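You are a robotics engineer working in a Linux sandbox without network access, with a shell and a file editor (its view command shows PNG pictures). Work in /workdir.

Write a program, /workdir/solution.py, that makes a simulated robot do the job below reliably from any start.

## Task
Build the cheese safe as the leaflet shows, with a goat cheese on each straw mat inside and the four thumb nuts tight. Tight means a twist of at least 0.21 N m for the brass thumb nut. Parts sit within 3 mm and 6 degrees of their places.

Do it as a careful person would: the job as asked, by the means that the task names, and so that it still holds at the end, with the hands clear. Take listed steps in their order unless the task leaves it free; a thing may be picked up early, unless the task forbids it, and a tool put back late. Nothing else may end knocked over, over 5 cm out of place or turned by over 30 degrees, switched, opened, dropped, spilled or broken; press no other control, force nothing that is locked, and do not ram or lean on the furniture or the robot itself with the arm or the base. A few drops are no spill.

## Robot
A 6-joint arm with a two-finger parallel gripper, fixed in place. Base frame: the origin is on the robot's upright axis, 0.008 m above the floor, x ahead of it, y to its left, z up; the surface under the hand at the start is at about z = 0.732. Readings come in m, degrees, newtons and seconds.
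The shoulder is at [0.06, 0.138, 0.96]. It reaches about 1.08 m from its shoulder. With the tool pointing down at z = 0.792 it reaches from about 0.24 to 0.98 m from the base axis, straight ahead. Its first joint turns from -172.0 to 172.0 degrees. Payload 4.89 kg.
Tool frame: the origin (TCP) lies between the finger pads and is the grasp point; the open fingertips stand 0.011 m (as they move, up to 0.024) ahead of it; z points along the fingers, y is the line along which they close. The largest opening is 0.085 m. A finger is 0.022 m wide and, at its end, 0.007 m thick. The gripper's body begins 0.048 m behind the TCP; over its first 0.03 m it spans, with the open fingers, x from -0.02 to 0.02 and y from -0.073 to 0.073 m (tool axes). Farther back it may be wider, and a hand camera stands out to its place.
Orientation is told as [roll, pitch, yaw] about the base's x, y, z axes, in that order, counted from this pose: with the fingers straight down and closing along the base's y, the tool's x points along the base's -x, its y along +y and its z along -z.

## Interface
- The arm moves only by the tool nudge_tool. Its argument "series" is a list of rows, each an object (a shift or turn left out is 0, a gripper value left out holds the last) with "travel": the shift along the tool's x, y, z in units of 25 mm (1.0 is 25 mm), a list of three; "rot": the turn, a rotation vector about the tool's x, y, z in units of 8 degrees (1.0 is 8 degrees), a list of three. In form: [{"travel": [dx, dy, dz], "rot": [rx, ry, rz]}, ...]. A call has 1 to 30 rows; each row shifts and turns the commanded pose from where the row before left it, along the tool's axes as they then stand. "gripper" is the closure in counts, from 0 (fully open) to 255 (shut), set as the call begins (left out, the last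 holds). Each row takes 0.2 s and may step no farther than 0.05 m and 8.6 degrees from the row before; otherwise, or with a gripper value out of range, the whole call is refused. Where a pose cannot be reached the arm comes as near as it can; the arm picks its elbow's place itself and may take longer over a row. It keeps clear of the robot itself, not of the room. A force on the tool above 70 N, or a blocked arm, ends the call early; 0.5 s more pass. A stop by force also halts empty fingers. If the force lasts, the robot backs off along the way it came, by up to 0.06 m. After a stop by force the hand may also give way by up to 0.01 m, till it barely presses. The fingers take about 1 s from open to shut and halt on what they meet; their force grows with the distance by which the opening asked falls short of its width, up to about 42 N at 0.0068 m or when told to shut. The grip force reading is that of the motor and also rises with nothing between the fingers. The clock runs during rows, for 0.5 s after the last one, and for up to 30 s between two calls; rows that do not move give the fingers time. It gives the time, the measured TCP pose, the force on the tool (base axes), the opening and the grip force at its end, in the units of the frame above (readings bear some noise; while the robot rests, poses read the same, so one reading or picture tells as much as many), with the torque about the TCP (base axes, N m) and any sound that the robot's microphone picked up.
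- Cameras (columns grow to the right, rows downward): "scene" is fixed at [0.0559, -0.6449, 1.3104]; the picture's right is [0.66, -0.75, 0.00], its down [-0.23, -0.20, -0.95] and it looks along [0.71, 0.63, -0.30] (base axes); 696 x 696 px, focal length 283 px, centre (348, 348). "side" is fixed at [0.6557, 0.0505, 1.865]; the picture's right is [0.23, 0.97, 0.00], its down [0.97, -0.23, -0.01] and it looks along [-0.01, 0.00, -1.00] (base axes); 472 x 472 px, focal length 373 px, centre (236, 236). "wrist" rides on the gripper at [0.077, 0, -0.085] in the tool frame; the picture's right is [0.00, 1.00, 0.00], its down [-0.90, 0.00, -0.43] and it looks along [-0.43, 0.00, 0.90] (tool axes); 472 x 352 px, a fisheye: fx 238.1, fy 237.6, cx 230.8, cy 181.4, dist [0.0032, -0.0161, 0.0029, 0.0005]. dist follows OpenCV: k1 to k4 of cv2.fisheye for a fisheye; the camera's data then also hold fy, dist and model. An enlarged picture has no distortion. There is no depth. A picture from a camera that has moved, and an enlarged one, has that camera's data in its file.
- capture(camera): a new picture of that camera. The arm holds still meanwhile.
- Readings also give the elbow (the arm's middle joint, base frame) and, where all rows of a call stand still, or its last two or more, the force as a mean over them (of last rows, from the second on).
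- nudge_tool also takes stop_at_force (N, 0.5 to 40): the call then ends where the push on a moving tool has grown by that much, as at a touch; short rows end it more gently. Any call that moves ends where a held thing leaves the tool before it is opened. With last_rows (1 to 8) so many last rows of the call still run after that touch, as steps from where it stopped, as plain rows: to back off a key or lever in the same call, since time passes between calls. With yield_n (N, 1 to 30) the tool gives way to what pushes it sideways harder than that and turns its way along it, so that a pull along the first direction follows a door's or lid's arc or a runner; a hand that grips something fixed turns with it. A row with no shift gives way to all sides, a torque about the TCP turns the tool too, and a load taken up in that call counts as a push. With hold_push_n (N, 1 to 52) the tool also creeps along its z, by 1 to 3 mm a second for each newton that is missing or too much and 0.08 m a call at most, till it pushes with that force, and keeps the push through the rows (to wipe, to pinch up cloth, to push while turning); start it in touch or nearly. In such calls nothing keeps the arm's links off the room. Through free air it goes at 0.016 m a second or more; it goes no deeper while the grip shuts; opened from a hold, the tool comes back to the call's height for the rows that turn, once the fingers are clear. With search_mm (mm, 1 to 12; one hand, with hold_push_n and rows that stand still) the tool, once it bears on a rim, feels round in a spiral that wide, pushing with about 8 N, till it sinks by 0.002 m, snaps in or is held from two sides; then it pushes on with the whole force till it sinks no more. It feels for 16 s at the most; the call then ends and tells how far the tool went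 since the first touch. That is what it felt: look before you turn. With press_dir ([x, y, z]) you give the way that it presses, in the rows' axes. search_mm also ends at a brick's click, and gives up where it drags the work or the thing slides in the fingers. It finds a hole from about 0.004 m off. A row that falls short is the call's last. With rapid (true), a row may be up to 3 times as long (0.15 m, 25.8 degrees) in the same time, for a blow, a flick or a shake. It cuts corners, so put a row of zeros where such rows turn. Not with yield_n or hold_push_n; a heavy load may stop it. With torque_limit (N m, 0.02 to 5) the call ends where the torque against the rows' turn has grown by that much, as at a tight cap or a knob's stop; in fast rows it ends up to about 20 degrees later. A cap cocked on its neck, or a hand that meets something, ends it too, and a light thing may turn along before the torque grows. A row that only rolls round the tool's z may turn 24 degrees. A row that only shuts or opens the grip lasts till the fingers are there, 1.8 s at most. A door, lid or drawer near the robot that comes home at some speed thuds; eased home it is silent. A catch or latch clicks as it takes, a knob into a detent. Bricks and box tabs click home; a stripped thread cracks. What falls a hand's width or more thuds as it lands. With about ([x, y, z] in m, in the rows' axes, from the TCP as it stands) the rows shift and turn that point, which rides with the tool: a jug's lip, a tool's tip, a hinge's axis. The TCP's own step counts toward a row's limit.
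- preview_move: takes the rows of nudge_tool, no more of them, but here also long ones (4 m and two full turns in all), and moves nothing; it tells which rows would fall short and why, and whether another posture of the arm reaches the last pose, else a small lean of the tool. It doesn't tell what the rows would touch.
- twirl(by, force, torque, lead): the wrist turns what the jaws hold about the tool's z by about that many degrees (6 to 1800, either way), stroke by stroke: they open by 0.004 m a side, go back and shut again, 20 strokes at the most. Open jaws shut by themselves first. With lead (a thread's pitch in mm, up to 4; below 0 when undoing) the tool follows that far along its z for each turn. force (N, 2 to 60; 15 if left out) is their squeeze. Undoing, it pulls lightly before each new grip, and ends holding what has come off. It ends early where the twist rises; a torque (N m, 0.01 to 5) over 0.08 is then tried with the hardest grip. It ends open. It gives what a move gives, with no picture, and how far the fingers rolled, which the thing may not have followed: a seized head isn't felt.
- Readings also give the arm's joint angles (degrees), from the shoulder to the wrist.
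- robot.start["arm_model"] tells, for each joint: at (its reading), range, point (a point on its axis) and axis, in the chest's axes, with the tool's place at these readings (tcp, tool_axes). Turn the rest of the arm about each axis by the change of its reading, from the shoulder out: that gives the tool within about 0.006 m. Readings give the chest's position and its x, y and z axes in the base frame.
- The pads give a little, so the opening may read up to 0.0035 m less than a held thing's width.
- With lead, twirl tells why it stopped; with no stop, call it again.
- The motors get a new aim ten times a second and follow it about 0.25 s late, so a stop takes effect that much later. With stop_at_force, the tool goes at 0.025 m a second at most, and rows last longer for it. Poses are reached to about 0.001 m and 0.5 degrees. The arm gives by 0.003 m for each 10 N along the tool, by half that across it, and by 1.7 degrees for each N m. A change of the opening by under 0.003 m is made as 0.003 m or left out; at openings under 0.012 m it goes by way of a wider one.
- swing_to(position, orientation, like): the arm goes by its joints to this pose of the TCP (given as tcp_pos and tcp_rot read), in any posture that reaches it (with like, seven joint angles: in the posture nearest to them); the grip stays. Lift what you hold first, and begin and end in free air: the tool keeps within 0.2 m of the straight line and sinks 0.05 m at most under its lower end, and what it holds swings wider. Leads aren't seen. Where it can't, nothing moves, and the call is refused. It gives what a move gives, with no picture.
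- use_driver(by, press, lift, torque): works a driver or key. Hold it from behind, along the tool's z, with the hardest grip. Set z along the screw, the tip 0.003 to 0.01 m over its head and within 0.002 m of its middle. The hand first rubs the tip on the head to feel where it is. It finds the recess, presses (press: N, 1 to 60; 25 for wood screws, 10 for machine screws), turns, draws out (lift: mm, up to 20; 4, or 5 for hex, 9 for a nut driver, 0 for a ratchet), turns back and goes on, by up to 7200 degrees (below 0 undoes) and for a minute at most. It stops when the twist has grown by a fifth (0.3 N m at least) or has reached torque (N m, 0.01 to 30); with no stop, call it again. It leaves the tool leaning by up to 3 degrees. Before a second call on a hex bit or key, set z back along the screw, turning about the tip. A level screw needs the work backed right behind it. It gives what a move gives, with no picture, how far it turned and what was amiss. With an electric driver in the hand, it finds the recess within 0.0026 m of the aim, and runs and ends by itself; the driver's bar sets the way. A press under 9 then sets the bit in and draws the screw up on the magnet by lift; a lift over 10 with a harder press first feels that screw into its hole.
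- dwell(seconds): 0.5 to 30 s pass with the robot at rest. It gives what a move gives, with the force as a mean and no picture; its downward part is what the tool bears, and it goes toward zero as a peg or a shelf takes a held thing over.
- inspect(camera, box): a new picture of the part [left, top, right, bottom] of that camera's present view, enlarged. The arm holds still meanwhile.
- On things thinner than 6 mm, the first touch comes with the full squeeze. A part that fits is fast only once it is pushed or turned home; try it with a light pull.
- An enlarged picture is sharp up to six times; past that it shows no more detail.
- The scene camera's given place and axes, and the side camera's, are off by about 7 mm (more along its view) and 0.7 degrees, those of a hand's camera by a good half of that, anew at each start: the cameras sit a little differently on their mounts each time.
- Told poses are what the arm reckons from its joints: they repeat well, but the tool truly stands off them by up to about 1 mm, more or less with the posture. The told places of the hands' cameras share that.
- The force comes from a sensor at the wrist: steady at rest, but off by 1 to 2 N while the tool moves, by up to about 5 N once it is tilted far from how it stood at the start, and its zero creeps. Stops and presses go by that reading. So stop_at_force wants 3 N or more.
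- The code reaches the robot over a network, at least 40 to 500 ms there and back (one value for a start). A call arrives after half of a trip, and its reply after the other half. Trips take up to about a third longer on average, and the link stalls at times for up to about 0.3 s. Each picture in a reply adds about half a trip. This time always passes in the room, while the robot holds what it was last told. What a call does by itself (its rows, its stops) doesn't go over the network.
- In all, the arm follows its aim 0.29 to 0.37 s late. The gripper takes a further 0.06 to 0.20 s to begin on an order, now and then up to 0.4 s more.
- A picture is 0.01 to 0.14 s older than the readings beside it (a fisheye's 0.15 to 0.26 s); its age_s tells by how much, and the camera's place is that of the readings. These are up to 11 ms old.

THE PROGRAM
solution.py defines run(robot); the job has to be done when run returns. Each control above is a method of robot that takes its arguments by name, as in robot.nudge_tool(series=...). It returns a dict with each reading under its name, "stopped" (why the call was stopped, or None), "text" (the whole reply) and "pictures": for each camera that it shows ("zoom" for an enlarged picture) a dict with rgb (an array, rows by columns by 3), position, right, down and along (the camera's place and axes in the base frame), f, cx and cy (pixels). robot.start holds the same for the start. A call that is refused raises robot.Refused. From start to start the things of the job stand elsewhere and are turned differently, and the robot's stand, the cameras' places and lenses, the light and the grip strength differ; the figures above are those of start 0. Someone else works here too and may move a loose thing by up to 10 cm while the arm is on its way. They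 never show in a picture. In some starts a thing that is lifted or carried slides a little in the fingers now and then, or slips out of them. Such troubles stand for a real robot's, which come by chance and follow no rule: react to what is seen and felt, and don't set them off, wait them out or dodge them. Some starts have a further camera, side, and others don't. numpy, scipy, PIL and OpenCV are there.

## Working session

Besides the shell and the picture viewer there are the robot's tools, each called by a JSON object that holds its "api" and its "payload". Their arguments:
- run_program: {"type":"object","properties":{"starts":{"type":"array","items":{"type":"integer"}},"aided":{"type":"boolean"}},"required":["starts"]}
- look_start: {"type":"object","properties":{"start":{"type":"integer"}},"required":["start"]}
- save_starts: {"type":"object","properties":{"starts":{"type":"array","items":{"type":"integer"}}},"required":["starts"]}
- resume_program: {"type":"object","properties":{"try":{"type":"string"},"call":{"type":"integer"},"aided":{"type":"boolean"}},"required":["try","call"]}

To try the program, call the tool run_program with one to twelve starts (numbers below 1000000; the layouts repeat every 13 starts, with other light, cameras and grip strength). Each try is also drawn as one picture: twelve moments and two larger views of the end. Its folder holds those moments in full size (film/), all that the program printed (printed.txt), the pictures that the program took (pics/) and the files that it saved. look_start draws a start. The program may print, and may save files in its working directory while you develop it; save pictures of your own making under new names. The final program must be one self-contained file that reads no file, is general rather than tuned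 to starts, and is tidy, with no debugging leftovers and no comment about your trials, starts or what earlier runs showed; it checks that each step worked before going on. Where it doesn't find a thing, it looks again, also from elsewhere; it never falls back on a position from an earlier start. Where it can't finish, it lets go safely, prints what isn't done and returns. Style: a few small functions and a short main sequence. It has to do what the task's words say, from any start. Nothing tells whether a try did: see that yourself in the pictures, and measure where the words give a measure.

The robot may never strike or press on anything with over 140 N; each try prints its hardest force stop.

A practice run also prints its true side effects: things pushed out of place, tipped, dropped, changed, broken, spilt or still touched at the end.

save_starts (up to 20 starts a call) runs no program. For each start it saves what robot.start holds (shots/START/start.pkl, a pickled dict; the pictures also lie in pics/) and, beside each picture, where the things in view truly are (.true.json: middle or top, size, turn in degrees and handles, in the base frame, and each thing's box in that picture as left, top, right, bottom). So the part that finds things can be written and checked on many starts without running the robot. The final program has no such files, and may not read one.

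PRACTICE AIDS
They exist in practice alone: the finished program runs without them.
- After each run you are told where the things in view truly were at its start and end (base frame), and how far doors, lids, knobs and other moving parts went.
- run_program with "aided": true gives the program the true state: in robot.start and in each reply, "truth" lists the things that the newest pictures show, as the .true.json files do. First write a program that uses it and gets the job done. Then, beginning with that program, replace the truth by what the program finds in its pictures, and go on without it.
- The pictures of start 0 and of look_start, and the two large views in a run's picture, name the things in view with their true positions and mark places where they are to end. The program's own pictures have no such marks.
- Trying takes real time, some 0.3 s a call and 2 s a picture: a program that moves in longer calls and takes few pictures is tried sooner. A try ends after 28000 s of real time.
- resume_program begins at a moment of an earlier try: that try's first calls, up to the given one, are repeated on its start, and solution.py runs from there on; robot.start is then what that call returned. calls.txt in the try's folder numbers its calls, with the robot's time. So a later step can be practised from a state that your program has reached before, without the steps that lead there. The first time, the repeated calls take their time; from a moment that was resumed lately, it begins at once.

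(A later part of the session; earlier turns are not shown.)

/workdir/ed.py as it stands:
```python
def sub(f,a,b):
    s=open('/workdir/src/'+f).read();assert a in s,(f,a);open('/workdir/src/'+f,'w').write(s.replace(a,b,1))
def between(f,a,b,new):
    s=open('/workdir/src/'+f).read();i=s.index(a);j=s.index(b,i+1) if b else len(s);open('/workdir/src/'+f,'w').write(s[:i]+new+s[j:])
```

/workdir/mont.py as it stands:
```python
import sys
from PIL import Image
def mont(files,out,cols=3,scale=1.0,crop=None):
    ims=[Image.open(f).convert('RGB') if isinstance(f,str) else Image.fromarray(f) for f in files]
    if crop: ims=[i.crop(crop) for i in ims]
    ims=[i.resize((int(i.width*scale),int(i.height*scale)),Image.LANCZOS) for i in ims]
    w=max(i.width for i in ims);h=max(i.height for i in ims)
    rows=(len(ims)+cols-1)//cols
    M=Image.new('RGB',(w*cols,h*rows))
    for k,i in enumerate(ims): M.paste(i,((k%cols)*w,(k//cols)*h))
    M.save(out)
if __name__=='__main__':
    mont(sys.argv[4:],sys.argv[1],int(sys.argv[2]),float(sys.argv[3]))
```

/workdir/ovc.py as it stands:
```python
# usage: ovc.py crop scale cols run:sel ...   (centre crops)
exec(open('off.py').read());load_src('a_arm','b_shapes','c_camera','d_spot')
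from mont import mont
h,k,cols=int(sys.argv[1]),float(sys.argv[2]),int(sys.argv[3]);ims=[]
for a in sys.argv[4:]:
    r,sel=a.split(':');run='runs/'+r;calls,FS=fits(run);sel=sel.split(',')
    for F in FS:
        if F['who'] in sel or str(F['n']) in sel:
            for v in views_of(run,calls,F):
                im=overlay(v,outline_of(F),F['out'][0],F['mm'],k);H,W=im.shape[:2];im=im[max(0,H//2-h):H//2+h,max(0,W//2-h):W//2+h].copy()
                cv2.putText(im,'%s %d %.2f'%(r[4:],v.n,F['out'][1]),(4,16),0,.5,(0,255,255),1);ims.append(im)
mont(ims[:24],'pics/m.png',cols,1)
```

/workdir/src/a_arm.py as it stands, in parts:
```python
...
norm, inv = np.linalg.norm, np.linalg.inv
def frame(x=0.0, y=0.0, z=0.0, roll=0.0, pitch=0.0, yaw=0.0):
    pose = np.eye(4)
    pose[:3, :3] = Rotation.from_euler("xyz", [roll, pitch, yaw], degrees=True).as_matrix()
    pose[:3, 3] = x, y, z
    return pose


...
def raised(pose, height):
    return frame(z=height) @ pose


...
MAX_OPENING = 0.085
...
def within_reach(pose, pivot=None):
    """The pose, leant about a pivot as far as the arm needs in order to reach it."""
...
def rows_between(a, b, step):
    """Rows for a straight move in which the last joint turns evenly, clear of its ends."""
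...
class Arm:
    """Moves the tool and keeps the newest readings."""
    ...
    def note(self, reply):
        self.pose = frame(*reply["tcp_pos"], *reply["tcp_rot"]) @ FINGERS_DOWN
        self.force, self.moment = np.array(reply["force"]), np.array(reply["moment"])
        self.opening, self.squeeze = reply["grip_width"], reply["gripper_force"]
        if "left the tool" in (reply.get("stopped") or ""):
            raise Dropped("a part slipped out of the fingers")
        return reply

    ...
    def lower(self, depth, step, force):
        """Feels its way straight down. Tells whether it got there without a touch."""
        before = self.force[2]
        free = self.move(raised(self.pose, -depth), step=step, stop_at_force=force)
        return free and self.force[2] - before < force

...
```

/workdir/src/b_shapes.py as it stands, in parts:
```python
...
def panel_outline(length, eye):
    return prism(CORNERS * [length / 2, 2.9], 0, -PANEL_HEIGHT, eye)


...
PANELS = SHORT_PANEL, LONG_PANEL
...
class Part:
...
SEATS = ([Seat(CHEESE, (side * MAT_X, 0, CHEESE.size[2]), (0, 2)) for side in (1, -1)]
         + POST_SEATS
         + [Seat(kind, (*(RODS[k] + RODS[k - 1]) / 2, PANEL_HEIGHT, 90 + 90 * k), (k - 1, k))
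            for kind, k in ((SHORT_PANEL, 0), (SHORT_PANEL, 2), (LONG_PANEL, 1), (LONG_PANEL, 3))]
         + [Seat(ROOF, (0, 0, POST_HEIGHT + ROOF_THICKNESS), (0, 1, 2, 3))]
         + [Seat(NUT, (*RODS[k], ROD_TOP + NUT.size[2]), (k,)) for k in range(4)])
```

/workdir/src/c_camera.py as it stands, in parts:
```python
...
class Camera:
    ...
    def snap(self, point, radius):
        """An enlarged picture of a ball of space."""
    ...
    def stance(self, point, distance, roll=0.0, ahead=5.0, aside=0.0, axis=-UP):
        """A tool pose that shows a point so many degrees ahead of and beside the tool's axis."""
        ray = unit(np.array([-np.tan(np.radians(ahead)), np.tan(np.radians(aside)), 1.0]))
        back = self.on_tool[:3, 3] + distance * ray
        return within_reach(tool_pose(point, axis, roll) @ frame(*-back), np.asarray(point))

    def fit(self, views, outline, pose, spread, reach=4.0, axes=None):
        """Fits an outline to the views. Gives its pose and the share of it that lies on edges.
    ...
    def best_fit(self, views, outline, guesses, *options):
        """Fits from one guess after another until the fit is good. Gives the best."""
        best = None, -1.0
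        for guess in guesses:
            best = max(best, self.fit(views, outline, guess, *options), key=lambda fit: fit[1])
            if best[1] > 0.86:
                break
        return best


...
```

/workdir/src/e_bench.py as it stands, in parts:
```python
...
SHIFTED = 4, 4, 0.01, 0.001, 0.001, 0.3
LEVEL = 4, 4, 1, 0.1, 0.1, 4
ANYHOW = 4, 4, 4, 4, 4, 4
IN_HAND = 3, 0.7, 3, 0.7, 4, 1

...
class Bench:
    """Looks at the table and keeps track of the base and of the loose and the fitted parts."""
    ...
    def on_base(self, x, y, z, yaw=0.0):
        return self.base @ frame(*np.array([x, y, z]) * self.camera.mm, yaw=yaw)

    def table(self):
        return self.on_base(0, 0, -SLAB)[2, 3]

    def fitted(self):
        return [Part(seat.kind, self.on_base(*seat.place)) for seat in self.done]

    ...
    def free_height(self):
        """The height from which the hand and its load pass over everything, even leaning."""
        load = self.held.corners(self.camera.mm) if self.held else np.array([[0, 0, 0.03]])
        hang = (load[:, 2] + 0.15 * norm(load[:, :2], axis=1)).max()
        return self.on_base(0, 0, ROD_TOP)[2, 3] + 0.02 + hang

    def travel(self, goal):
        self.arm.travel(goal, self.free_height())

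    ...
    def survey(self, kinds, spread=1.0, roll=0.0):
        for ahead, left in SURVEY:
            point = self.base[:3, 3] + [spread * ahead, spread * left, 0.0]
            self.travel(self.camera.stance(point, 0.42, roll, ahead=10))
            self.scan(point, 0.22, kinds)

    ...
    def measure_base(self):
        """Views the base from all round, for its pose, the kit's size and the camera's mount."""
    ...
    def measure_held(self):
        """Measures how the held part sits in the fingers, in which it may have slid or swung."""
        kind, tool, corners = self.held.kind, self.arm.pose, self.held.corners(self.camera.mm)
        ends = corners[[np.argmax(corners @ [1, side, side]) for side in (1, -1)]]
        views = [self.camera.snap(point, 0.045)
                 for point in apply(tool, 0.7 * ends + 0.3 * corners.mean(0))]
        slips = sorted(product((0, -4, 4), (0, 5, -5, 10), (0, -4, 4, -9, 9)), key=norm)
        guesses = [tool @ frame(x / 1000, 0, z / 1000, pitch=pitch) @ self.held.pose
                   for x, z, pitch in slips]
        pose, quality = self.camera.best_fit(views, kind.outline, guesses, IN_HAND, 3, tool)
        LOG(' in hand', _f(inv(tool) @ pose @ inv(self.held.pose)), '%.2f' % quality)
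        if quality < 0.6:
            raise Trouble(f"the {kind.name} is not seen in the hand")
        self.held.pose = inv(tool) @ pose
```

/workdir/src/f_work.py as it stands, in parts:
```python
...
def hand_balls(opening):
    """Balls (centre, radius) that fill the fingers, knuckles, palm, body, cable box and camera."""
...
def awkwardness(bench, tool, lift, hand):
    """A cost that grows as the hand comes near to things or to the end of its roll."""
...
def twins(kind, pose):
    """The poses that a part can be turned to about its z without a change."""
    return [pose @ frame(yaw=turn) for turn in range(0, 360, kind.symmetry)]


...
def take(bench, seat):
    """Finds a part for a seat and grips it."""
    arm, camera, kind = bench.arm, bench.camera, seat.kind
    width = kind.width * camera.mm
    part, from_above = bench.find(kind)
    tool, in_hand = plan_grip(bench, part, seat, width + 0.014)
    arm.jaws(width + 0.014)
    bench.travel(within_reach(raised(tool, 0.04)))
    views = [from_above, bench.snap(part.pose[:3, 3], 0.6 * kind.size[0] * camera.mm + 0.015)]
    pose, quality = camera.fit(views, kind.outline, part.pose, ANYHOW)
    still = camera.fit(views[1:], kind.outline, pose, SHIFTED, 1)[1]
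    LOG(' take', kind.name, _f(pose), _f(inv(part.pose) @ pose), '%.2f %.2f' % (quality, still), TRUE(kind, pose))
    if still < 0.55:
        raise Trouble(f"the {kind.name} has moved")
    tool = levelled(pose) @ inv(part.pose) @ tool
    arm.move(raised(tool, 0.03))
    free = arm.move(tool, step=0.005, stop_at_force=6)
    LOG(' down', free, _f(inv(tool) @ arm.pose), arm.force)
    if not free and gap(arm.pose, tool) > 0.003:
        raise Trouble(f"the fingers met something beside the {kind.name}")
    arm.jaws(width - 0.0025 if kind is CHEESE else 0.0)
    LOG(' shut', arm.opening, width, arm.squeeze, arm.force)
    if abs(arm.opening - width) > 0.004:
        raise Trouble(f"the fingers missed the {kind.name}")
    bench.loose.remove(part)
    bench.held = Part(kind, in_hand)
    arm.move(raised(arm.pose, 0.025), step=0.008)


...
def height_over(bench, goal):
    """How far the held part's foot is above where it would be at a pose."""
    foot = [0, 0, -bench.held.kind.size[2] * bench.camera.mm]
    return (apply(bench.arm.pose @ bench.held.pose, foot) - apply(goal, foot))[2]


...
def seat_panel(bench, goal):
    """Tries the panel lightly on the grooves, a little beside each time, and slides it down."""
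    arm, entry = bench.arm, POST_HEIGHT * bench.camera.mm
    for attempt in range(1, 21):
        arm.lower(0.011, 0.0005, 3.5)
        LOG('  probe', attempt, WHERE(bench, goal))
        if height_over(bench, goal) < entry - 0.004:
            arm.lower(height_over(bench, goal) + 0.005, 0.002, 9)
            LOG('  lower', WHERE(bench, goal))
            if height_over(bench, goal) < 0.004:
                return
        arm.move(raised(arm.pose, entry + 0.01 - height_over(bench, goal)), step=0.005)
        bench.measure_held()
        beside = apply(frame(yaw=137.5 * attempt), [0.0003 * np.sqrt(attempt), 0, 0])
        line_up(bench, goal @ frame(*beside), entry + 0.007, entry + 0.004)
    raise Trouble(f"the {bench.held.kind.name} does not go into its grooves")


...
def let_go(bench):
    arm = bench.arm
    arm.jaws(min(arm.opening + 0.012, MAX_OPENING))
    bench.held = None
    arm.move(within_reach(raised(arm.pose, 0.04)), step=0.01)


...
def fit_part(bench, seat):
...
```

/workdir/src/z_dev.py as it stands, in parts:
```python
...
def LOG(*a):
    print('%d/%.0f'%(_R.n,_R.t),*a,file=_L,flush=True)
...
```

```bash
cd /workdir && python3 ovc.py 300 0.7 4 018_start3:222 018_start8:219 018_start0:$(grep -A8 'take long' runs/018_start0/dev.txt | grep -m1 'in hand' | cut -d/ -f1),351; for f in runs/01[578]_*/dev.txt; do awk '/ take /{k=$3;n=1} /in hand/&&n{n=0;print k,$4,$5,$6,$8,$9,$10,$11}' $f; done | tr -d '()' | sort -s -k1,1 | awk '{a[$1]=a[$1] sprintf(" [%.1f %.1f %.1f|%.1f|%.2f]",$2,$3,$4,$6,$8)} END{for(k in a) print k,a[k]}'
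```

```text
cheese  [0.9 -0.5 0.4|-4.3|0.91] [0.8 -0.4 -0.3|-2.8|0.90] [1.4 -0.4 -0.1|-2.4|0.90] [0.5 -0.0 0.5|-1.6|0.89] [0.6 -0.2 0.6|-2.3|0.91] [0.8 0.1 -0.0|-2.9|0.92] [1.1 -0.3 0.2|-3.4|0.88] [0.5 0.2 -0.1|-3.3|0.89] [1.6 0.3 0.4|-4.4|0.90] [1.4 -0.5 0.5|-2.9|0.89] [2.0 -0.8 0.6|-3.6|0.86] [1.5 -0.5 0.6|-3.6|0.86] [1.6 -0.2 0.5|-4.2|0.85] [5.0 0.5 3.5|-17.7|0.86] [-0.0 -0.5 0.4|-2.3|0.86] [1.1 -0.5 0.5|-3.4|0.89] [0.9 -0.5 0.0|-2.6|0.87] [0.5 0.3 0.5|-1.7|0.93] [-0.7 0.1 0.9|-1.6|0.89] [-0.0 -0.4 -0.6|-1.8|0.87] [-0.3 -0.1 0.2|-2.4|0.88] [1.6 -0.1 1.4|-3.8|0.86] [0.4 -0.4 0.5|-2.5|0.89] [-0.1 -0.8 0.0|-2.0|0.89] [0.6 -0.6 -0.1|-3.3|0.86] [-0.1 -0.5 0.3|-3.6|0.89] [0.6 -0.3 0.0|-3.1|0.86] [1.2 -0.3 0.9|-2.6|0.84] [0.7 -0.7 0.5|-1.9|0.97] [1.1 -0.1 0.6|-2.1|0.89] [0.1 -0.4 0.1|-1.9|0.91] [1.2 0.3 0.5|-2.0|0.87] [0.8 -0.4 -0.2|-3.1|0.87] [-0.1 -0.1 -0.2|-1.8|0.88] [0.1 -0.3 3.3|-1.0|0.88] [0.7 -0.7 0.7|-2.5|0.89] [1.3 -0.8 0.2|-2.7|0.88]
thumb  [-0.1 0.3 0.7|-0.5|0.98] [-0.1 0.4 1.2|-1.4|0.94] [-1.0 0.3 2.3|-1.5|0.94] [-0.1 0.4 0.9|-1.1|0.94] [-0.1 -0.2 1.7|-1.1|0.92] [-0.2 -0.6 1.0|-2.7|0.90] [0.5 -0.6 0.1|-3.7|0.90] [0.0 -0.9 1.0|-0.9|0.97] [0.1 -0.4 0.6|-0.4|0.98] [-1.4 -0.7 1.9|-1.2|0.90] [-1.1 -0.7 1.0|-0.8|0.90] [-0.2 -0.5 0.8|-0.8|1.00] [-0.6 0.0 0.4|-1.0|0.93] [-0.2 0.3 0.9|-0.7|1.00] [0.0 0.4 0.5|-0.6|0.94] [0.0 0.1 0.5|-1.0|0.99] [0.2 -0.5 0.4|-0.0|1.00] [-0.5 -0.2 1.5|-0.5|0.98] [-0.5 -0.3 1.3|-0.4|1.00] [-1.1 -0.3 2.7|-0.9|0.98]
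short  [0.1 -0.6 -1.6|-0.1|0.95] [1.6 -0.0 -2.7|0.0|0.91] [1.0 0.1 -2.5|-0.5|0.93] [0.8 0.2 -0.6|-0.3|0.96] [0.1 -0.0 2.3|1.4|0.96] [-0.4 0.1 1.0|0.1|0.87] [0.8 0.3 -0.3|0.0|0.93] [0.4 0.1 -2.0|1.4|0.86] [-0.8 -0.2 2.3|2.9|0.96] [0.2 -0.6 -1.7|-0.1|0.96] [-0.1 -0.7 1.8|1.9|0.92] [0.6 -0.8 -1.4|-0.1|0.91] [1.5 0.3 -4.3|-0.4|0.91] [0.4 -0.2 -1.0|-0.1|0.87] [1.2 -0.1 -1.7|-0.2|0.89] [0.1 -0.2 1.7|1.4|0.96] [0.4 -0.3 0.3|1.1|0.95] [1.7 -0.7 -6.9|-0.6|0.92]
long  [0.5 0.1 -1.0|0.0|0.92] [0.6 0.4 0.5|0.1|0.92] [0.8 -0.6 -1.8|-0.3|0.95] [0.8 -0.7 -1.5|-0.9|0.94] [0.3 -0.5 -1.1|-0.1|0.93] [0.8 -0.5 -2.5|-0.7|0.94] [0.3 0.1 -0.9|-0.0|0.93] [0.3 -0.1 -1.3|-0.0|0.93] [0.2 -0.5 -1.3|-0.2|0.93] [0.8 -0.2 -1.6|-0.5|0.95]
roof  [-0.5 -0.0 0.0|0.0|0.90] [0.2 -0.2 0.6|0.7|0.85] [0.2 -0.0 -0.1|0.4|0.87] [0.1 -0.1 -0.4|-0.0|0.90] [-0.4 -0.3 9.3|-0.1|0.88]
post  [-0.5 -0.5 -0.2|-0.1|0.85] [-0.2 -1.0 0.2|0.1|0.92] [0.5 -0.4 0.5|0.1|0.87] [-0.1 -0.3 -0.1|0.2|0.91] [0.2 -0.0 1.4|0.1|0.97] [-0.4 -0.2 -0.5|-0.3|0.93] [-1.1 0.1 1.0|0.4|0.97] [-0.4 0.1 -0.7|0.4|0.95] [-0.5 -0.1 -0.4|-0.1|0.87] [0.4 -0.1 -0.6|0.1|0.81] [0.7 -0.1 0.2|-0.3|0.92] [-0.5 0.0 -0.2|0.3|0.93] [0.2 0.6 0.1|-0.0|0.93] [-1.0 0.6 0.1|0.4|0.84] [0.2 0.4 0.3|-0.1|0.91] [-0.7 0.1 1.2|-0.2|0.88] [-0.0 -0.6 -0.9|-0.1|0.98] [0.0 -0.4 0.9|0.2|0.89] [0.1 -0.6 0.3|0.1|0.92] [-0.2 -0.3 0.2|0.1|0.86] [0.1 -0.3 -1.6|-0.3|0.90] [0.2 -0.7 0.3|0.0|0.85] [-0.3 -0.5 1.1|0.2|0.93] [0.8 -0.8 -1.3|-0.1|0.88] [0.5 -0.9 -0.4|0.4|0.95] [-1.2 -0.7 0.9|0.3|0.96] [-0.4 -0.2 0.6|0.0|0.88] [0.5 -0.0 -0.6|-0.5|0.85] [0.0 -0.3 0.9|0.4|0.89] [-0.3 -0.4 -0.3|0.1|0.92] [-0.4 0.1 0.7|0.1|0.89] [-0.6 -0.7 0.6|-0.3|0.91] [0.4 -0.6 -1.6|-0.4|0.93] [0.4 -0.8 -0.7|0.3|0.86] [-0.3 -1.0 0.8|-0.1|0.91] [0.0 -0.7 0.3|0.3|0.86] [-0.0 -0.3 16.7|2.0|0.98] [0.0 -0.2 -1.0|0.1|0.87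] [0.7 -0.7 -0.3|-0.4|0.91] [-0.7 -0.5 0.1|0.5|0.96] [-0.2 0.0 0.5|-0.1|0.93] [-0.8 -0.6 0.9|0.4|0.90] [-0.6 0.1 2.8|0.1|0.93] [-1.4 0.0 -0.5|0.5|0.95] [0.5 0.1 -1.4|0.2|0.91] [0.3 0.3 0.3|-0.0|0.86] [0.4 0.3 -0.9|-0.1|0.97] [-0.3 -0.1 0.9|-0.1|0.90] [-0.5 -0.2 0.8|0.3|0.88] [-0.5 -0.2 0.5|0.1|0.86] [-0.9 -0.3 0.6|0.3|0.90] [-0.9 -0.7 0.9|0.6|0.91] [0.6 -0.5 -0.7|0.1|0.96] [0.0 -0.4 1.4|0.3|0.92] [-0.4 -0.4 0.3|0.0|0.92] [-0.8 -0.8 0.7|0.3|0.95]
```

View /workdir/pics/m.png

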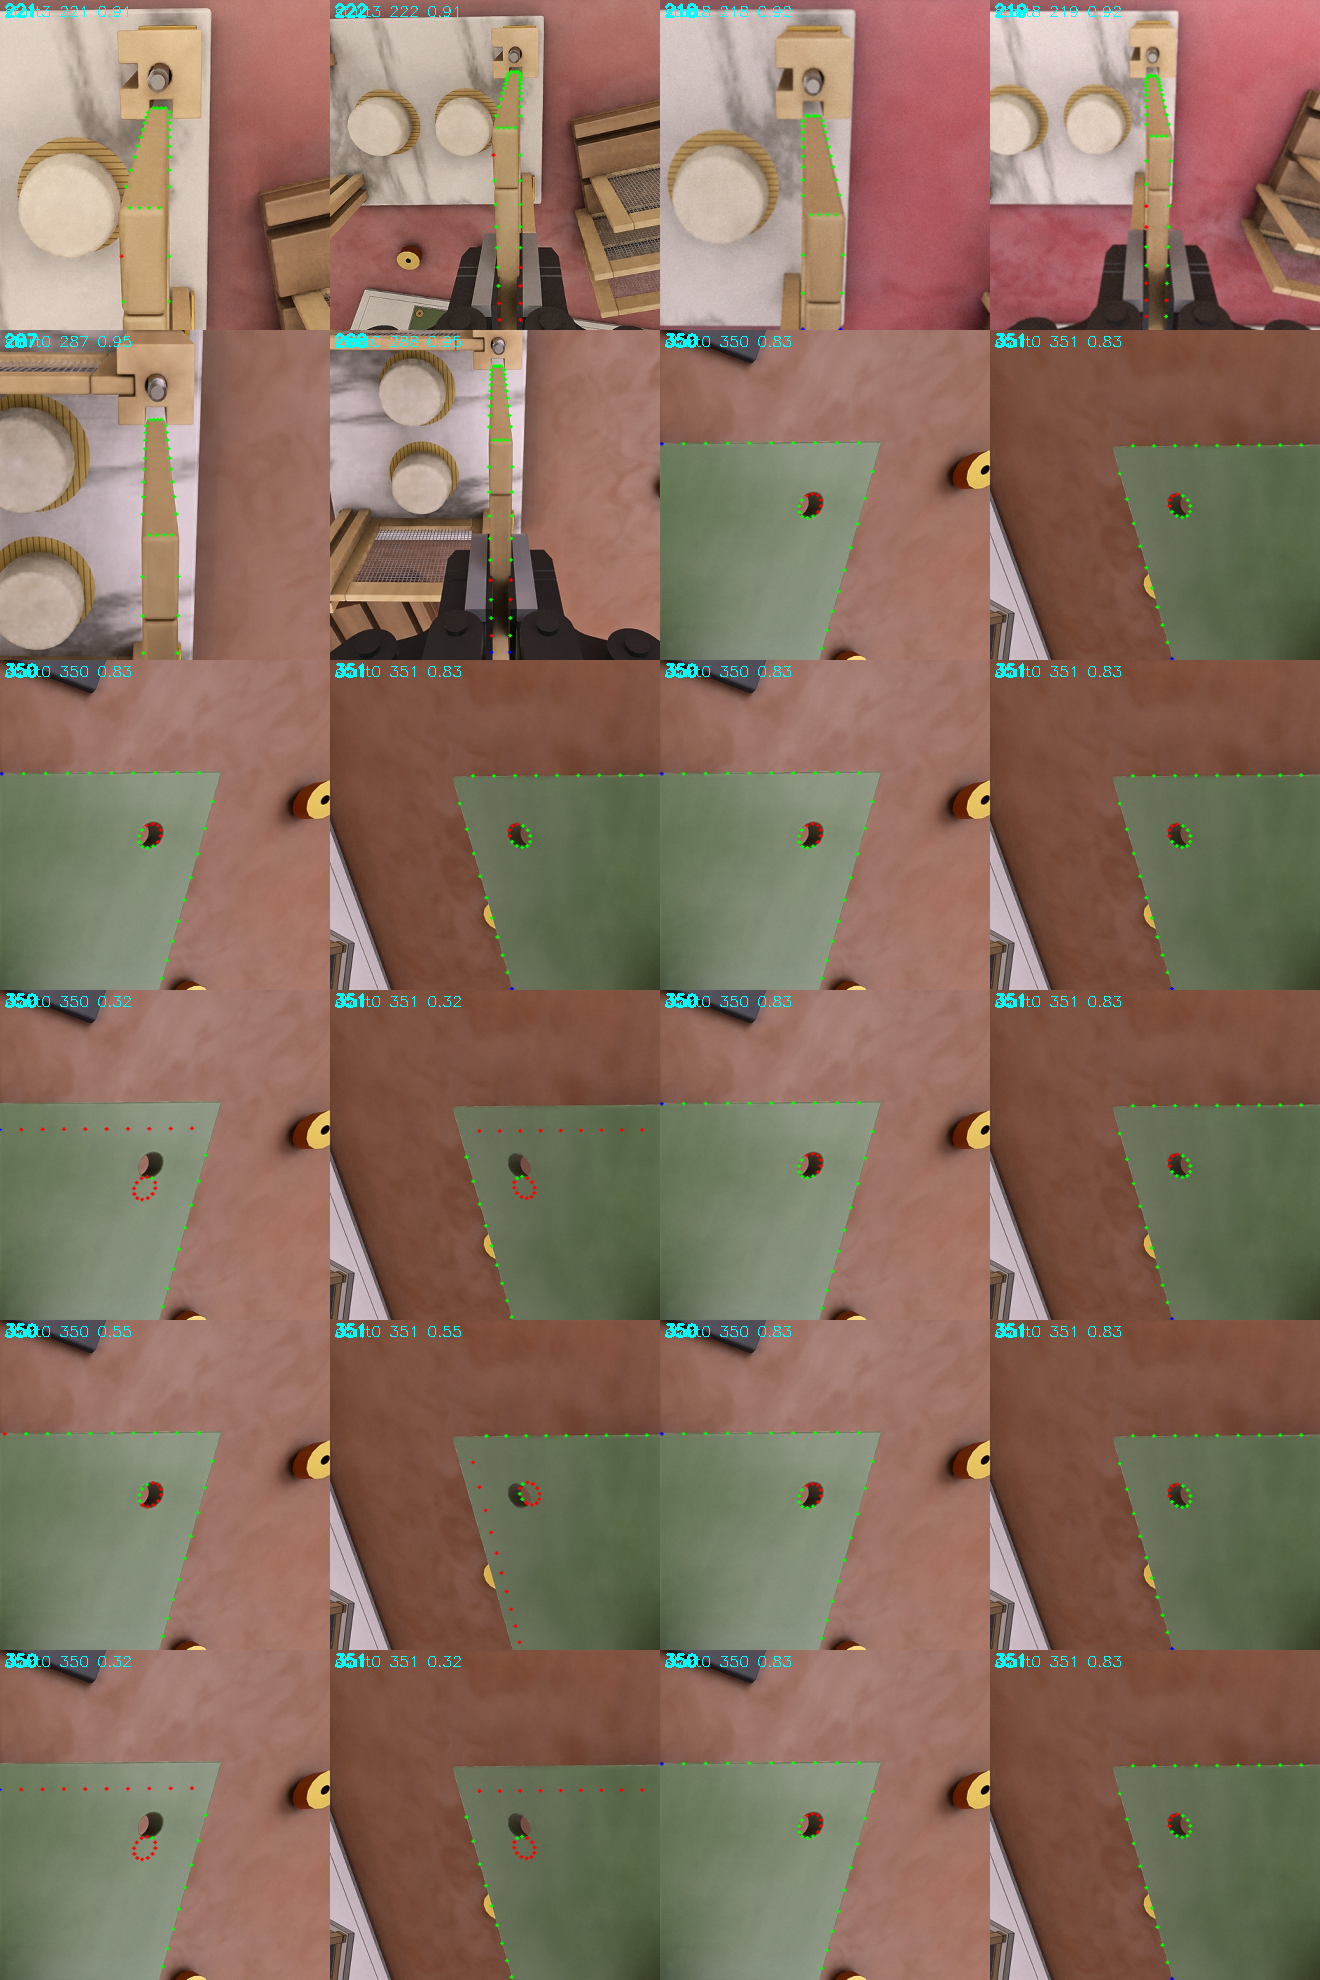

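```bash
cd /workdir && for s in 5 10; do grep -v -e ' spot ' -e ' grip ' -e ' down ' -e 'row [0-9]*: force' runs/018_start$s/dev.txt | awk '/take roof/{p=1} p' | grep -v -e 'sight rod' -e track -e 'in hand' -e line| sed "s/\[.*chest axes[^']*', //; s/TRUE \[[^]]*\]//; s/F\[.*M\[[^]]*\]//; s/the twist at the wrist rose to the torque asked for/TIGHT/" | cut -c1-170; done; python3 ovc.py 110 0.6 6 018_start0:367,392,430,456 018_start5:$(grep 'take thumb' runs/018_start5/dev.txt | cut -d/ -f1 | paste -sd,)
```

```text
377/825  take roof (877.73 -283.94 751.40 | 0.43 -0.26 88.07) (-0.38 -0.11 -0.22 | 0.45 -0.27 0.04) 0.94 1.00  yaw -92.0 tilt 0 z [0.742, 0.782]
380/831  shut 0.0135 0.013359814830311156 23.2 [ 0.8 -0.4 -0.7]
389/851   lower (-0.10 0.46 -0.47 | 0.11 0.13 0.06)   yaw 77.0 tilt 0 z [0.869, 0.908]
393/857  sight roof (-0.41 -0.64 -0.83 | -0.02 0.00 0.15) 0.88  yaw 77.0 tilt 0 z [0.869, 0.908]
401/874  take thumb nut (546.55 -196.73 758.90 | -0.26 0.39 -0.00) (-0.08 -0.29 -0.43 | -0.26 0.39 -0.00) 0.94 1.00  yaw 80.0 tilt 0 z [0.742, 0.759]
404/880  shut 0.0 0.0251362441992521 16.2 [ 0.5  0.1 -0.5]
404/880 TROUBLE the fingers missed the thumb nut
416/903  take thumb nut (578.83 -114.49 759.53 | 0.30 0.53 0.00) (-0.14 -0.16 -0.19 | 0.30 0.52 0.01) 1.00 1.00  yaw 87.0 tilt 0 z [0.742, 0.759]
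419/909  shut 0.0255 0.0251362441992521 22.9 [ 0.2 -0.4 -0.1]
427/922   lower (0.01 -0.46 -3.72 | -0.05 0.14 -0.04)   yaw 104.0 tilt 0 z [0.885, 0.902]
428/988  twirl 'fingers rolled: 1040.0', 'strokes: 7'] (725.00 92.90 912.50 | -179.90 -0.10 26.90)  yaw 144.0 tilt 0 z [0.882, 0.899]
429/1051  twirl 'fingers rolled: 900.0', 'strokes: 6'] (724.90 93.10 911.30 | 180.00 0.00 26.50)  yaw -36.0 tilt 0 z [0.88, 0.897]
430/1124  twirl 'fingers rolled: 647.0', 'strokes: 8'] (724.50 93.10 911.80 | 180.00 -0.80 158.80)  yaw -64.0 tilt 0 z [0.879, 0.895]
431/1198  twirl 'fingers rolled: 514.0', 'strokes: 10', 'stopped: TIGHT'] (725.30 92.70 910.80 | 179.60 0.40 -175.20)  yaw -66.0 tilt 0 z [0.879, 0.895]
435/1205  sight thumb nut (0.33 0.04 -1.27 | 0.00 0.00 0.00) 1.00  yaw -66.0 tilt 0 z [0.879, 0.895]
443/1220  take thumb nut (634.31 295.27 759.37 | -0.27 0.46 0.00) (0.07 -0.23 -0.48 | -0.27 0.46 0.00) 1.00 1.00  yaw 171.0 tilt 0 z [0.742, 0.759]
446/1226  shut 0.0252 0.0251362441992521 22.8 [-0.2 -0.5  0. ]
454/1240   lower (-0.35 -0.10 -3.82 | 0.16 0.02 -0.04)   yaw 123.0 tilt 0 z [0.885, 0.902]
455/1304  twirl 'fingers rolled: 1060.0', 'strokes: 7'] (685.70 -71.00 913.40 | -178.70 0.50 6.60)  yaw 142.0 tilt 0 z [0.882, 0.899]
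456/1366  twirl 'fingers rolled: 900.0', 'strokes: 6'] (685.40 -71.10 912.10 | -179.00 0.50 6.30)  yaw -38.0 tilt 0 z [0.88, 0.896]
457/1430  twirl 'fingers rolled: 663.0', 'strokes: 6'] (685.70 -71.00 911.60 | -179.80 -1.00 123.10)  yaw -41.0 tilt 0 z [0.879, 0.895]
458/1518  twirl 'fingers rolled: 748.0', 'strokes: 10', 'stopped: TIGHT'] (686.10 -70.80 911.80 | 178.70 0.00 -126.10)  yaw -44.0 tilt 0 z [0.879, 0.895]
462/1524  sight thumb nut (0.57 0.21 -1.09 | 0.00 -0.00 0.00) 1.00  yaw -44.0 tilt 0 z [0.879, 0.895]
470/1540  take thumb nut (776.89 257.54 759.26 | -0.76 0.24 -0.00) (0.13 -0.35 -0.09 | -0.76 0.24 -0.00) 0.77 1.00  yaw -115.0 tilt 0 z [0.742, 0.759]
473/1546  shut 0.0255 0.0251362441992521 22.8 [-0.7 -0.6  0.2]
481/1560   lower (-0.04 -0.41 -3.41 | 0.17 -0.13 0.06)   yaw -128.0 tilt 0 z [0.885, 0.902]
482/1624  twirl 'fingers rolled: 1060.0', 'strokes: 7'] (809.60 -100.20 911.90 | -179.60 -0.60 6.40)  yaw -101.0 tilt 0 z [0.882, 0.899]
483/1686  twirl 'fingers rolled: 900.0', 'strokes: 6'] (810.00 -100.80 910.70 | 179.60 -0.40 6.20)  yaw 81.0 tilt 0 z [0.88, 0.896]
484/1756  twirl 'fingers rolled: 651.0', 'strokes: 8'] (810.40 -100.20 909.30 | 179.90 -0.40 76.50)  yaw 64.0 tilt 0 z [0.879, 0.895]
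485/1816  twirl 'fingers rolled: 790.0', 'strokes: 5'] (810.40 -100.70 909.00 | 180.00 -0.90 7.70)  yaw 61.0 tilt 0 z [0.879, 0.895]
489/1823  sight thumb nut (0.28 0.90 -0.70 | -0.00 0.00 0.00) 1.00  yaw 61.0 tilt 0 z [0.879, 0.895]
497/1838  take thumb nut (914.90 -122.91 760.20 | 1.52 2.08 0.03) (-0.08 0.15 0.68 | 1.52 2.08 0.03) 0.73 1.00  yaw -169.0 tilt 0 z [0.742, 0.759]
500/1844  shut 0.0252 0.0251362441992521 23.2 [ 0.  -0.7  0.1]
508/1858   lower (-0.72 -0.57 -4.44 | -0.09 -0.27 -0.05)   yaw -91.0 tilt 0 z [0.885, 0.902]
509/1922  twirl 'fingers rolled: 1040.0', 'strokes: 7'] (850.50 63.10 914.70 | -179.40 0.00 26.10)  yaw -48.0 tilt 0 z [0.882, 0.899]
510/1984  twirl 'fingers rolled: 900.0', 'strokes: 6'] (850.00 63.00 912.80 | -179.80 -0.20 25.70)  yaw 131.0 tilt 0 z [0.88, 0.897]
511/2055  twirl 'fingers rolled: 663.0', 'strokes: 7'] (849.80 63.10 911.80 | 179.90 0.50 -159.30)  yaw 99.0 tilt 0 z [0.879, 0.895]
512/2096  twirl 'fingers rolled: 269.0', 'strokes: 6', 'stopped: TIGHT'] (849.80 62.70 911.00 | 179.70 0.00 111.30)  yaw 102.0 tilt 0 z [0.879, 0.895]
516/2102  sight thumb nut (-0.43 -0.01 -0.67 | 0.00 -0.00 0.00) 1.00  yaw 102.0 tilt 0 z [0.879, 0.895]
370/885  take roof (892.33 -19.45 753.36 | -0.33 -0.17 168.39) (-0.25 0.14 -0.00 | -0.33 -0.18 -0.03) 1.00 1.00  yaw -12.0 tilt 0 z [0.744, 0.782]
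373/892  shut 0.0128 0.012636762027904841 33.2 [ 1.5  0.2 -0.3]
381/910   lower (-0.18 0.01 -0.70 | 0.19 -0.26 -0.05)   yaw 99.0 tilt 0 z [0.864, 0.901]
385/917  sight roof (0.11 0.31 -0.75 | -0.01 0.03 -0.04) 0.86  yaw 99.0 tilt 0 z [0.864, 0.901]
393/933  take thumb nut (507.08 186.66 759.91 | 0.20 0.18 0.00) (0.11 -0.09 -0.25 | 0.20 0.18 0.00) 1.00 1.00  yaw -1.0 tilt 0 z [0.744, 0.76]
396/939  shut 0.0244 0.02377583374139133 32.6 [ 0.7  0.1 -0.1]
398/943       [nudge_tool] STOP ['stopped in row 5: the held thing left the tool; the commanded pose is now the measured one']
398/943 TROUBLE a part slipped out of the fingers
398/943 DROP thumb nut (506.20 187.50 933.70 | -179.90 -0.10 -150.00)
408/963  take thumb nut (553.57 205.18 760.15 | -0.07 0.27 0.00) (-0.01 -0.28 -0.20 | -0.07 0.27 0.00) 1.00 1.00  yaw 152.0 tilt 0 z [0.744, 0.76]
411/969  shut 0.0244 0.02377583374139133 32.8 [1.  0.7 0. ]
419/984   lower (-0.11 -0.05 -4.80 | -0.23 -0.13 0.08)   yaw 162.0 tilt 0 z [0.878, 0.894]
420/1050  twirl 'fingers rolled: 1040.0', 'strokes: 7'] (670.90 339.60 905.50 | -178.80 0.20 49.20)  yaw -157.0 tilt 0 z [0.875, 0.891]
421/1122  twirl 'fingers rolled: 843.0', 'strokes: 7', 'stopped: TIGHT'] (670.60 339.10 904.90 | 180.00 -1.10 152.10)  yaw 79.0 tilt 0 z [0.873, 0.889]
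425/1129  sight thumb nut (-0.09 1.12 -0.65 | -0.00 -0.00 0.00) 1.00  yaw 79.0 tilt 0 z [0.873, 0.889]
433/1144  take thumb nut (484.94 239.53 755.89 | -0.50 0.51 0.01) (-0.21 -0.14 -2.95 | -0.50 0.51 0.00) 0.87 0.74  yaw 63.0 tilt 180 z [0.744, 0.76]
436/1150  shut 0.0244 0.02377583374139133 32.6 [ 0.2  0.3 -0.1]
438/1155       [nudge_tool] STOP ['heard: thud', 'stopped in row 6: the held thing left the tool; the commanded pose is now the measured one']
438/1155 TROUBLE a part slipped out of the fingers
438/1155 DROP thumb nut (516.20 230.50 933.60 | -179.90 -0.20 -178.90)
448/1174  take thumb nut (556.16 357.40 760.89 | -0.96 0.74 0.00) (0.01 -0.17 0.48 | -0.96 0.74 0.00) 0.98 1.00  yaw 18.0 tilt 0 z [0.744, 0.76]
451/1181  shut 0.0235 0.02377583374139133 33.3 [ 0.6  0.3 -0.2]
459/1195   lower (0.45 0.15 -5.00 | -0.22 -0.13 -0.21)   yaw -5.0 tilt 0 z [0.878, 0.894]
460/1260  twirl 'fingers rolled: 1060.0', 'strokes: 7'] (695.70 182.40 906.50 | -179.10 0.70 29.10)  yaw 14.0 tilt 0 z [0.875, 0.891]
461/1329  twirl 'fingers rolled: 818.0', 'strokes: 7', 'stopped: TIGHT'] (695.50 182.10 903.50 | 179.80 -1.40 162.30)  yaw -89.0 tilt 0 z [0.873, 0.889]
465/1336  sight thumb nut (-0.00 0.91 -0.30 | 0.00 -0.00 0.00) 1.00  yaw -89.0 tilt 0 z [0.873, 0.889]
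473/1353  take thumb nut (653.27 574.51 760.55 | -2.65 -0.76 0.02) (-0.09 -0.03 0.28 | -2.65 -0.76 0.02) 0.76 1.00  yaw -104.0 tilt 0 z [0.744, 0.76]
476/1360  shut 0.0235 0.02377583374139133 32.5 [ 0.5  0.2 -0.2]
484/1376   lower (0.82 0.67 -4.98 | 0.44 -0.12 -0.02)   yaw -125.0 tilt 0 z [0.878, 0.894]
485/1442  twirl 'fingers rolled: 1060.0', 'strokes: 7'] (815.40 201.60 904.90 | -179.50 0.60 29.80)  yaw -105.0 tilt 0 z [0.875, 0.891]
486/1511  twirl 'fingers rolled: 818.0', 'strokes: 7', 'stopped: TIGHT'] (816.10 201.50 902.60 | -179.80 -1.30 163.20)  yaw 151.0 tilt 0 z [0.873, 0.889]
490/1517  sight thumb nut (0.04 0.01 -0.19 | -0.00 0.00 0.00) 1.00  yaw 151.0 tilt 0 z [0.873, 0.889]
510/1559  take thumb nut (487.51 201.12 760.08 | 0.10 0.42 0.00) (-0.03 -0.03 -0.29 | 0.10 0.42 0.00) 1.00 1.00  yaw -64.0 tilt 0 z [0.744, 0.76]
513/1565  shut 0.0244 0.02377583374139133 33.5 [0.5 0.5 0. ]
521/1581   lower (0.65 0.30 -5.04 | 0.02 -0.08 -0.02)   yaw -55.0 tilt 0 z [0.878, 0.894]
522/1647  twirl 'fingers rolled: 1040.0', 'strokes: 7'] (790.40 359.00 904.40 | -179.00 0.20 49.70)  yaw -17.0 tilt 0 z [0.875, 0.891]
523/1722  twirl 'fingers rolled: 874.0', 'strokes: 7'] (790.20 359.10 902.80 | 180.00 -1.00 112.40)  yaw -141.0 tilt 0 z [0.873, 0.889]
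524/1735  twirl 'fingers rolled: 0.0', 'strokes: 2', 'stopped: TIGHT'] (790.20 359.30 902.80 | 180.00 -1.00 110.80)  yaw -141.0 tilt 0 z [0.873, 0.889]
528/1741  sight thumb nut (0.76 0.42 -0.25 | -0.00 -0.00 0.00) 1.00  yaw -141.0 tilt 0 z [0.873, 0.889]
```

View /workdir/pics/m.png

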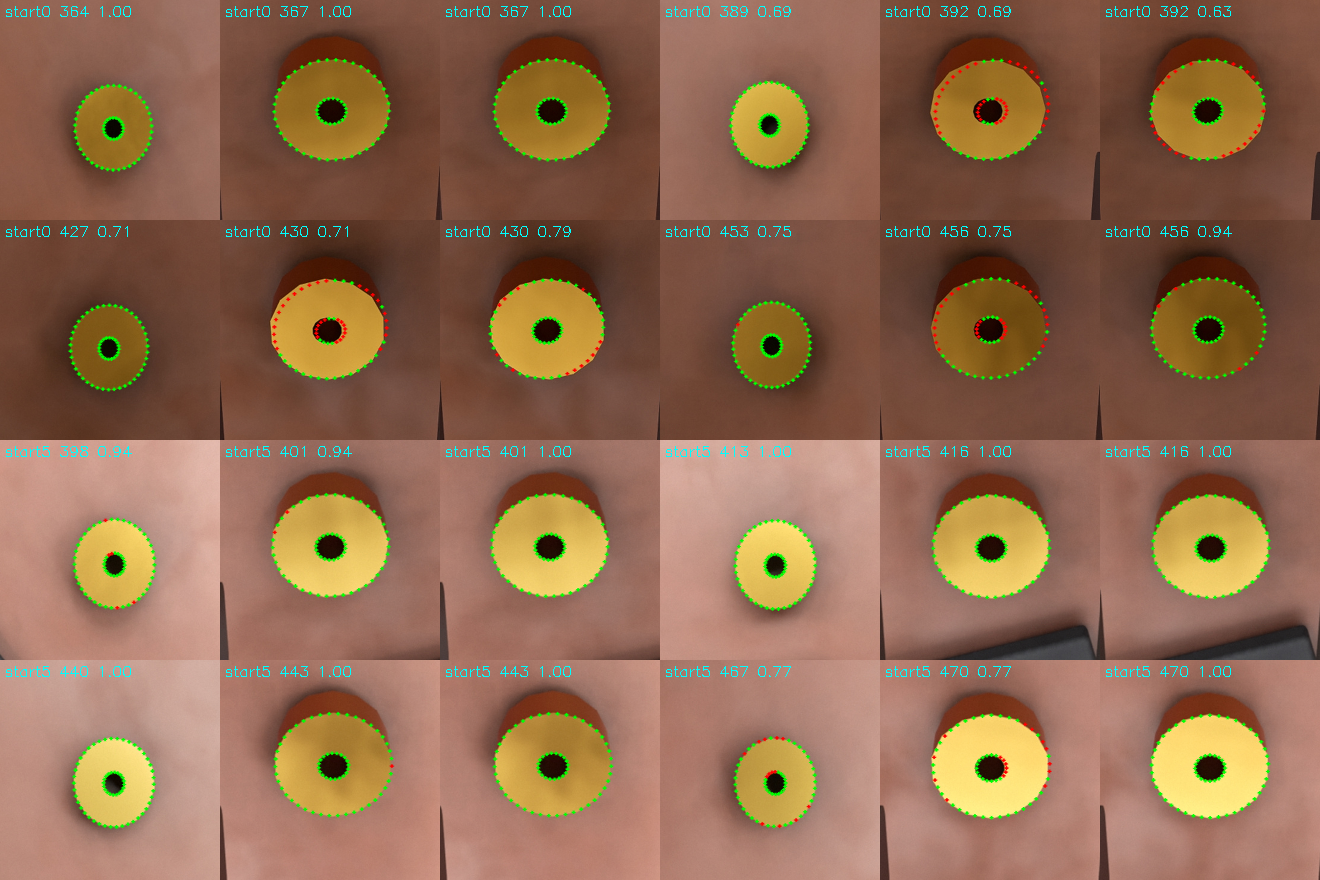

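```bash
cd /workdir && grep -h -e '^405/' -e '^444/' runs/018_start0/dev.txt | sed "s/\[.*chest axes[^']*', //" | cut -c1-300; for s in 0 4 5 10; do grep -e probe -e grooves runs/018_start$s/dev.txt | awk '/grooves/{printf " | %s:",$7} /probe/{printf " %s",$6}'; echo; done
python3 - <<'E'
from ed import *
sub('b_shapes.py','[length / 2, 2.9]','[length / 2, 3.0]')
sub('e_bench.py','IN_HAND = 3, 0.7, 3, 0.7, 4, 1','IN_HAND = 0.15, 0.7, 3, 0.7, 4, 1')
between('e_bench.py','        slips = sorted','        LOG(\' in hand','''        plumb = tool @ frame(pitch=np.degrees(np.arctan2(-tool[2, 0], -tool[2, 2])))
        slips = sorted(product((0, -5, 5), (0, 4, -4, 9, 14, 20), (0, -4, 4, -9, 9)),
                       key=lambda slip: abs(np.array(slip)) @ [5, 1, 1])
        guesses = [plumb @ frame(x / 1000, 0, z / 1000, pitch=pitch) @ inv(plumb) @ tool @ self.held.pose
                   for x, z, pitch in slips]
        pose, quality = self.camera.best_fit(views, kind.outline, guesses, IN_HAND, 3, plumb)
''')
sub('c_camera.py','best[1] > 0.86','best[1] > 0.82')
sub('f_work.py','''        arm.lower(0.011, 0.0005, 3.5)
''','''        arm.lower(0.014, 0.0005, 3.5)
''')
sub('f_work.py','''< entry - 0.004:
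            arm.lower(height_over(bench, goal) + 0.005, 0.002, 9)''','''< entry - 0.006:
            arm.lower(height_over(bench, goal) + 0.008, 0.002, 9)''')
sub('f_work.py','''            if height_over(bench, goal) < 0.004:''','''            if height_over(bench, goal) < 0.008:''')
sub('f_work.py','entry + 0.007, entry + 0.004)\n    raise','entry + 0.008, entry + 0.005)\n    raise')
sub('f_work.py','entry + 0.007, entry + 0.004)\n    LOG','entry + 0.008, entry + 0.005)\n    LOG')
between('f_work.py','    pose, quality = camera.fit(views, kind.outline, part.pose, ANYHOW)','    LOG(\' take','''    pose, quality = camera.fit(views, kind.outline, part.pose, ANYHOW if kind in PANELS else LEVEL)
    pose, still = camera.fit(views[1:], kind.outline, pose, SHIFTED, 2)
''')
sub('f_work.py','bench.held = Part(kind, in_hand)','bench.held = Part(kind, frame(*(inv(arm.pose) @ tool)[:3, 3] * [1, 0, 1]) @ in_hand)')
E
cat > src/x_drop.py <<'E'
def practise_drop(bench, seat, rng):
    arm=bench.arm;kind=seat.kind
    take(bench, seat)
    entry=kind.entry*bench.camera.mm;hand, grip = hand_balls(arm.opening + 0.01), inv(bench.held.pose)
    goal = min(twins(kind, bench.on_base(*seat.place)), key=lambda pose: awkwardness(bench, pose @ grip, entry, hand))
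    goal=within_reach(raised(goal @ grip, entry + 0.02));h=bench.free_height()
    way=[arm.pose]+[within_reach(raised(p, max(0.0, h - p[2, 3]))) for p in (arm.pose, goal)]
    rows=[row for a, b in zip(way, way[1:]) for row in rows_between(a, b, 0.04) + [{}]]
    k=int(rng.integers(1,min(len(rows)-2,25)))
    arm.note(arm.robot.nudge_tool(series=rows[:k]))
    arm.note(arm.robot.nudge_tool(series=rows[k:k+4],gripper=int(255*(1-(arm.opening+0.012)/MAX_OPENING))))
def around(bench,point,tag):
    for roll,aside in ((0,20),(0,-20),(90,20),(90,-20)):
        bench.travel(bench.camera.stance(point,0.4,roll,10,aside));bench.snap(point,0.21)
    LOG('AROUND',tag,point.tolist(),_pk.dumps((bench.base,bench.camera.mm,bench.camera.mount,[(p.kind.name,p.pose) for p in bench.loose+bench.fitted()])).hex())
def run(robot):
    bench = Bench(Arm(robot));rng=np.random.default_rng(int(robot.start['pictures']['wrist']['rgb'].sum()))
    bench.measure_base()
    bench.survey({seat.kind for seat in SEATS})
    def drop(seat):
        try: practise_drop(bench,seat,rng)
        except Trouble as t: LOG('TROUBLE',t)
        point=np.r_[bench.arm.pose[:2,3],bench.table()];let_go(bench);around(bench,point,seat.kind.name.replace(' ','_'))
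    try:
        for seat in SEATS[:5]: fit_part(bench, seat)
        if rng.random()<0.35: drop(SEATS[5])
        else: fit_part(bench,SEATS[5])
    except Trouble as t: LOG('TROUBLE',t);let_go(bench)
    for seat in SEATS[6:10]+SEATS[11:13]+SEATS[10:11]: drop(seat)
E
./build.sh src/x_drop.py
```

```text
405/1066  twirl 'fingers rolled: 0.0', 'strokes: 0', 'stopped: the jaws are shut, and hold nothing'] (715.80 -81.30 905.70 | -179.10 2.90 6.20) TRUE [0.713, -0.076, 0.874] yaw 91.0 tilt 2 z [0.866, 0.883]
444/1306  twirl 'fingers rolled: 360.0', 'strokes: 3', 'stopped: the grip shut on nothing'] (832.80 -109.00 905.40 | 179.00 -2.70 -173.00) TRUE [0.831, -0.106, 0.874] yaw -127.0 tilt 2 z [0.866, 0.883]
 | 110.50: 96.21 95.42 | 110.33: 95.57 | 150.07: 94.83 | 151.07: 95.29
 | 110.25: 104.02 | 111.01: 102.74 | 150.49: 102.95 | 151.04: 103.71
 | 109.24: 104.48 100.91 | 109.85: 106.31 101.82 | 150.69: 100.77 | 149.70: 110.01 100.48
 | 109.48: 98.90 101.40 95.55 | 109.69: 95.60 | 150.11: 95.68 | 148.93: 95.77
1081 solution.py
```

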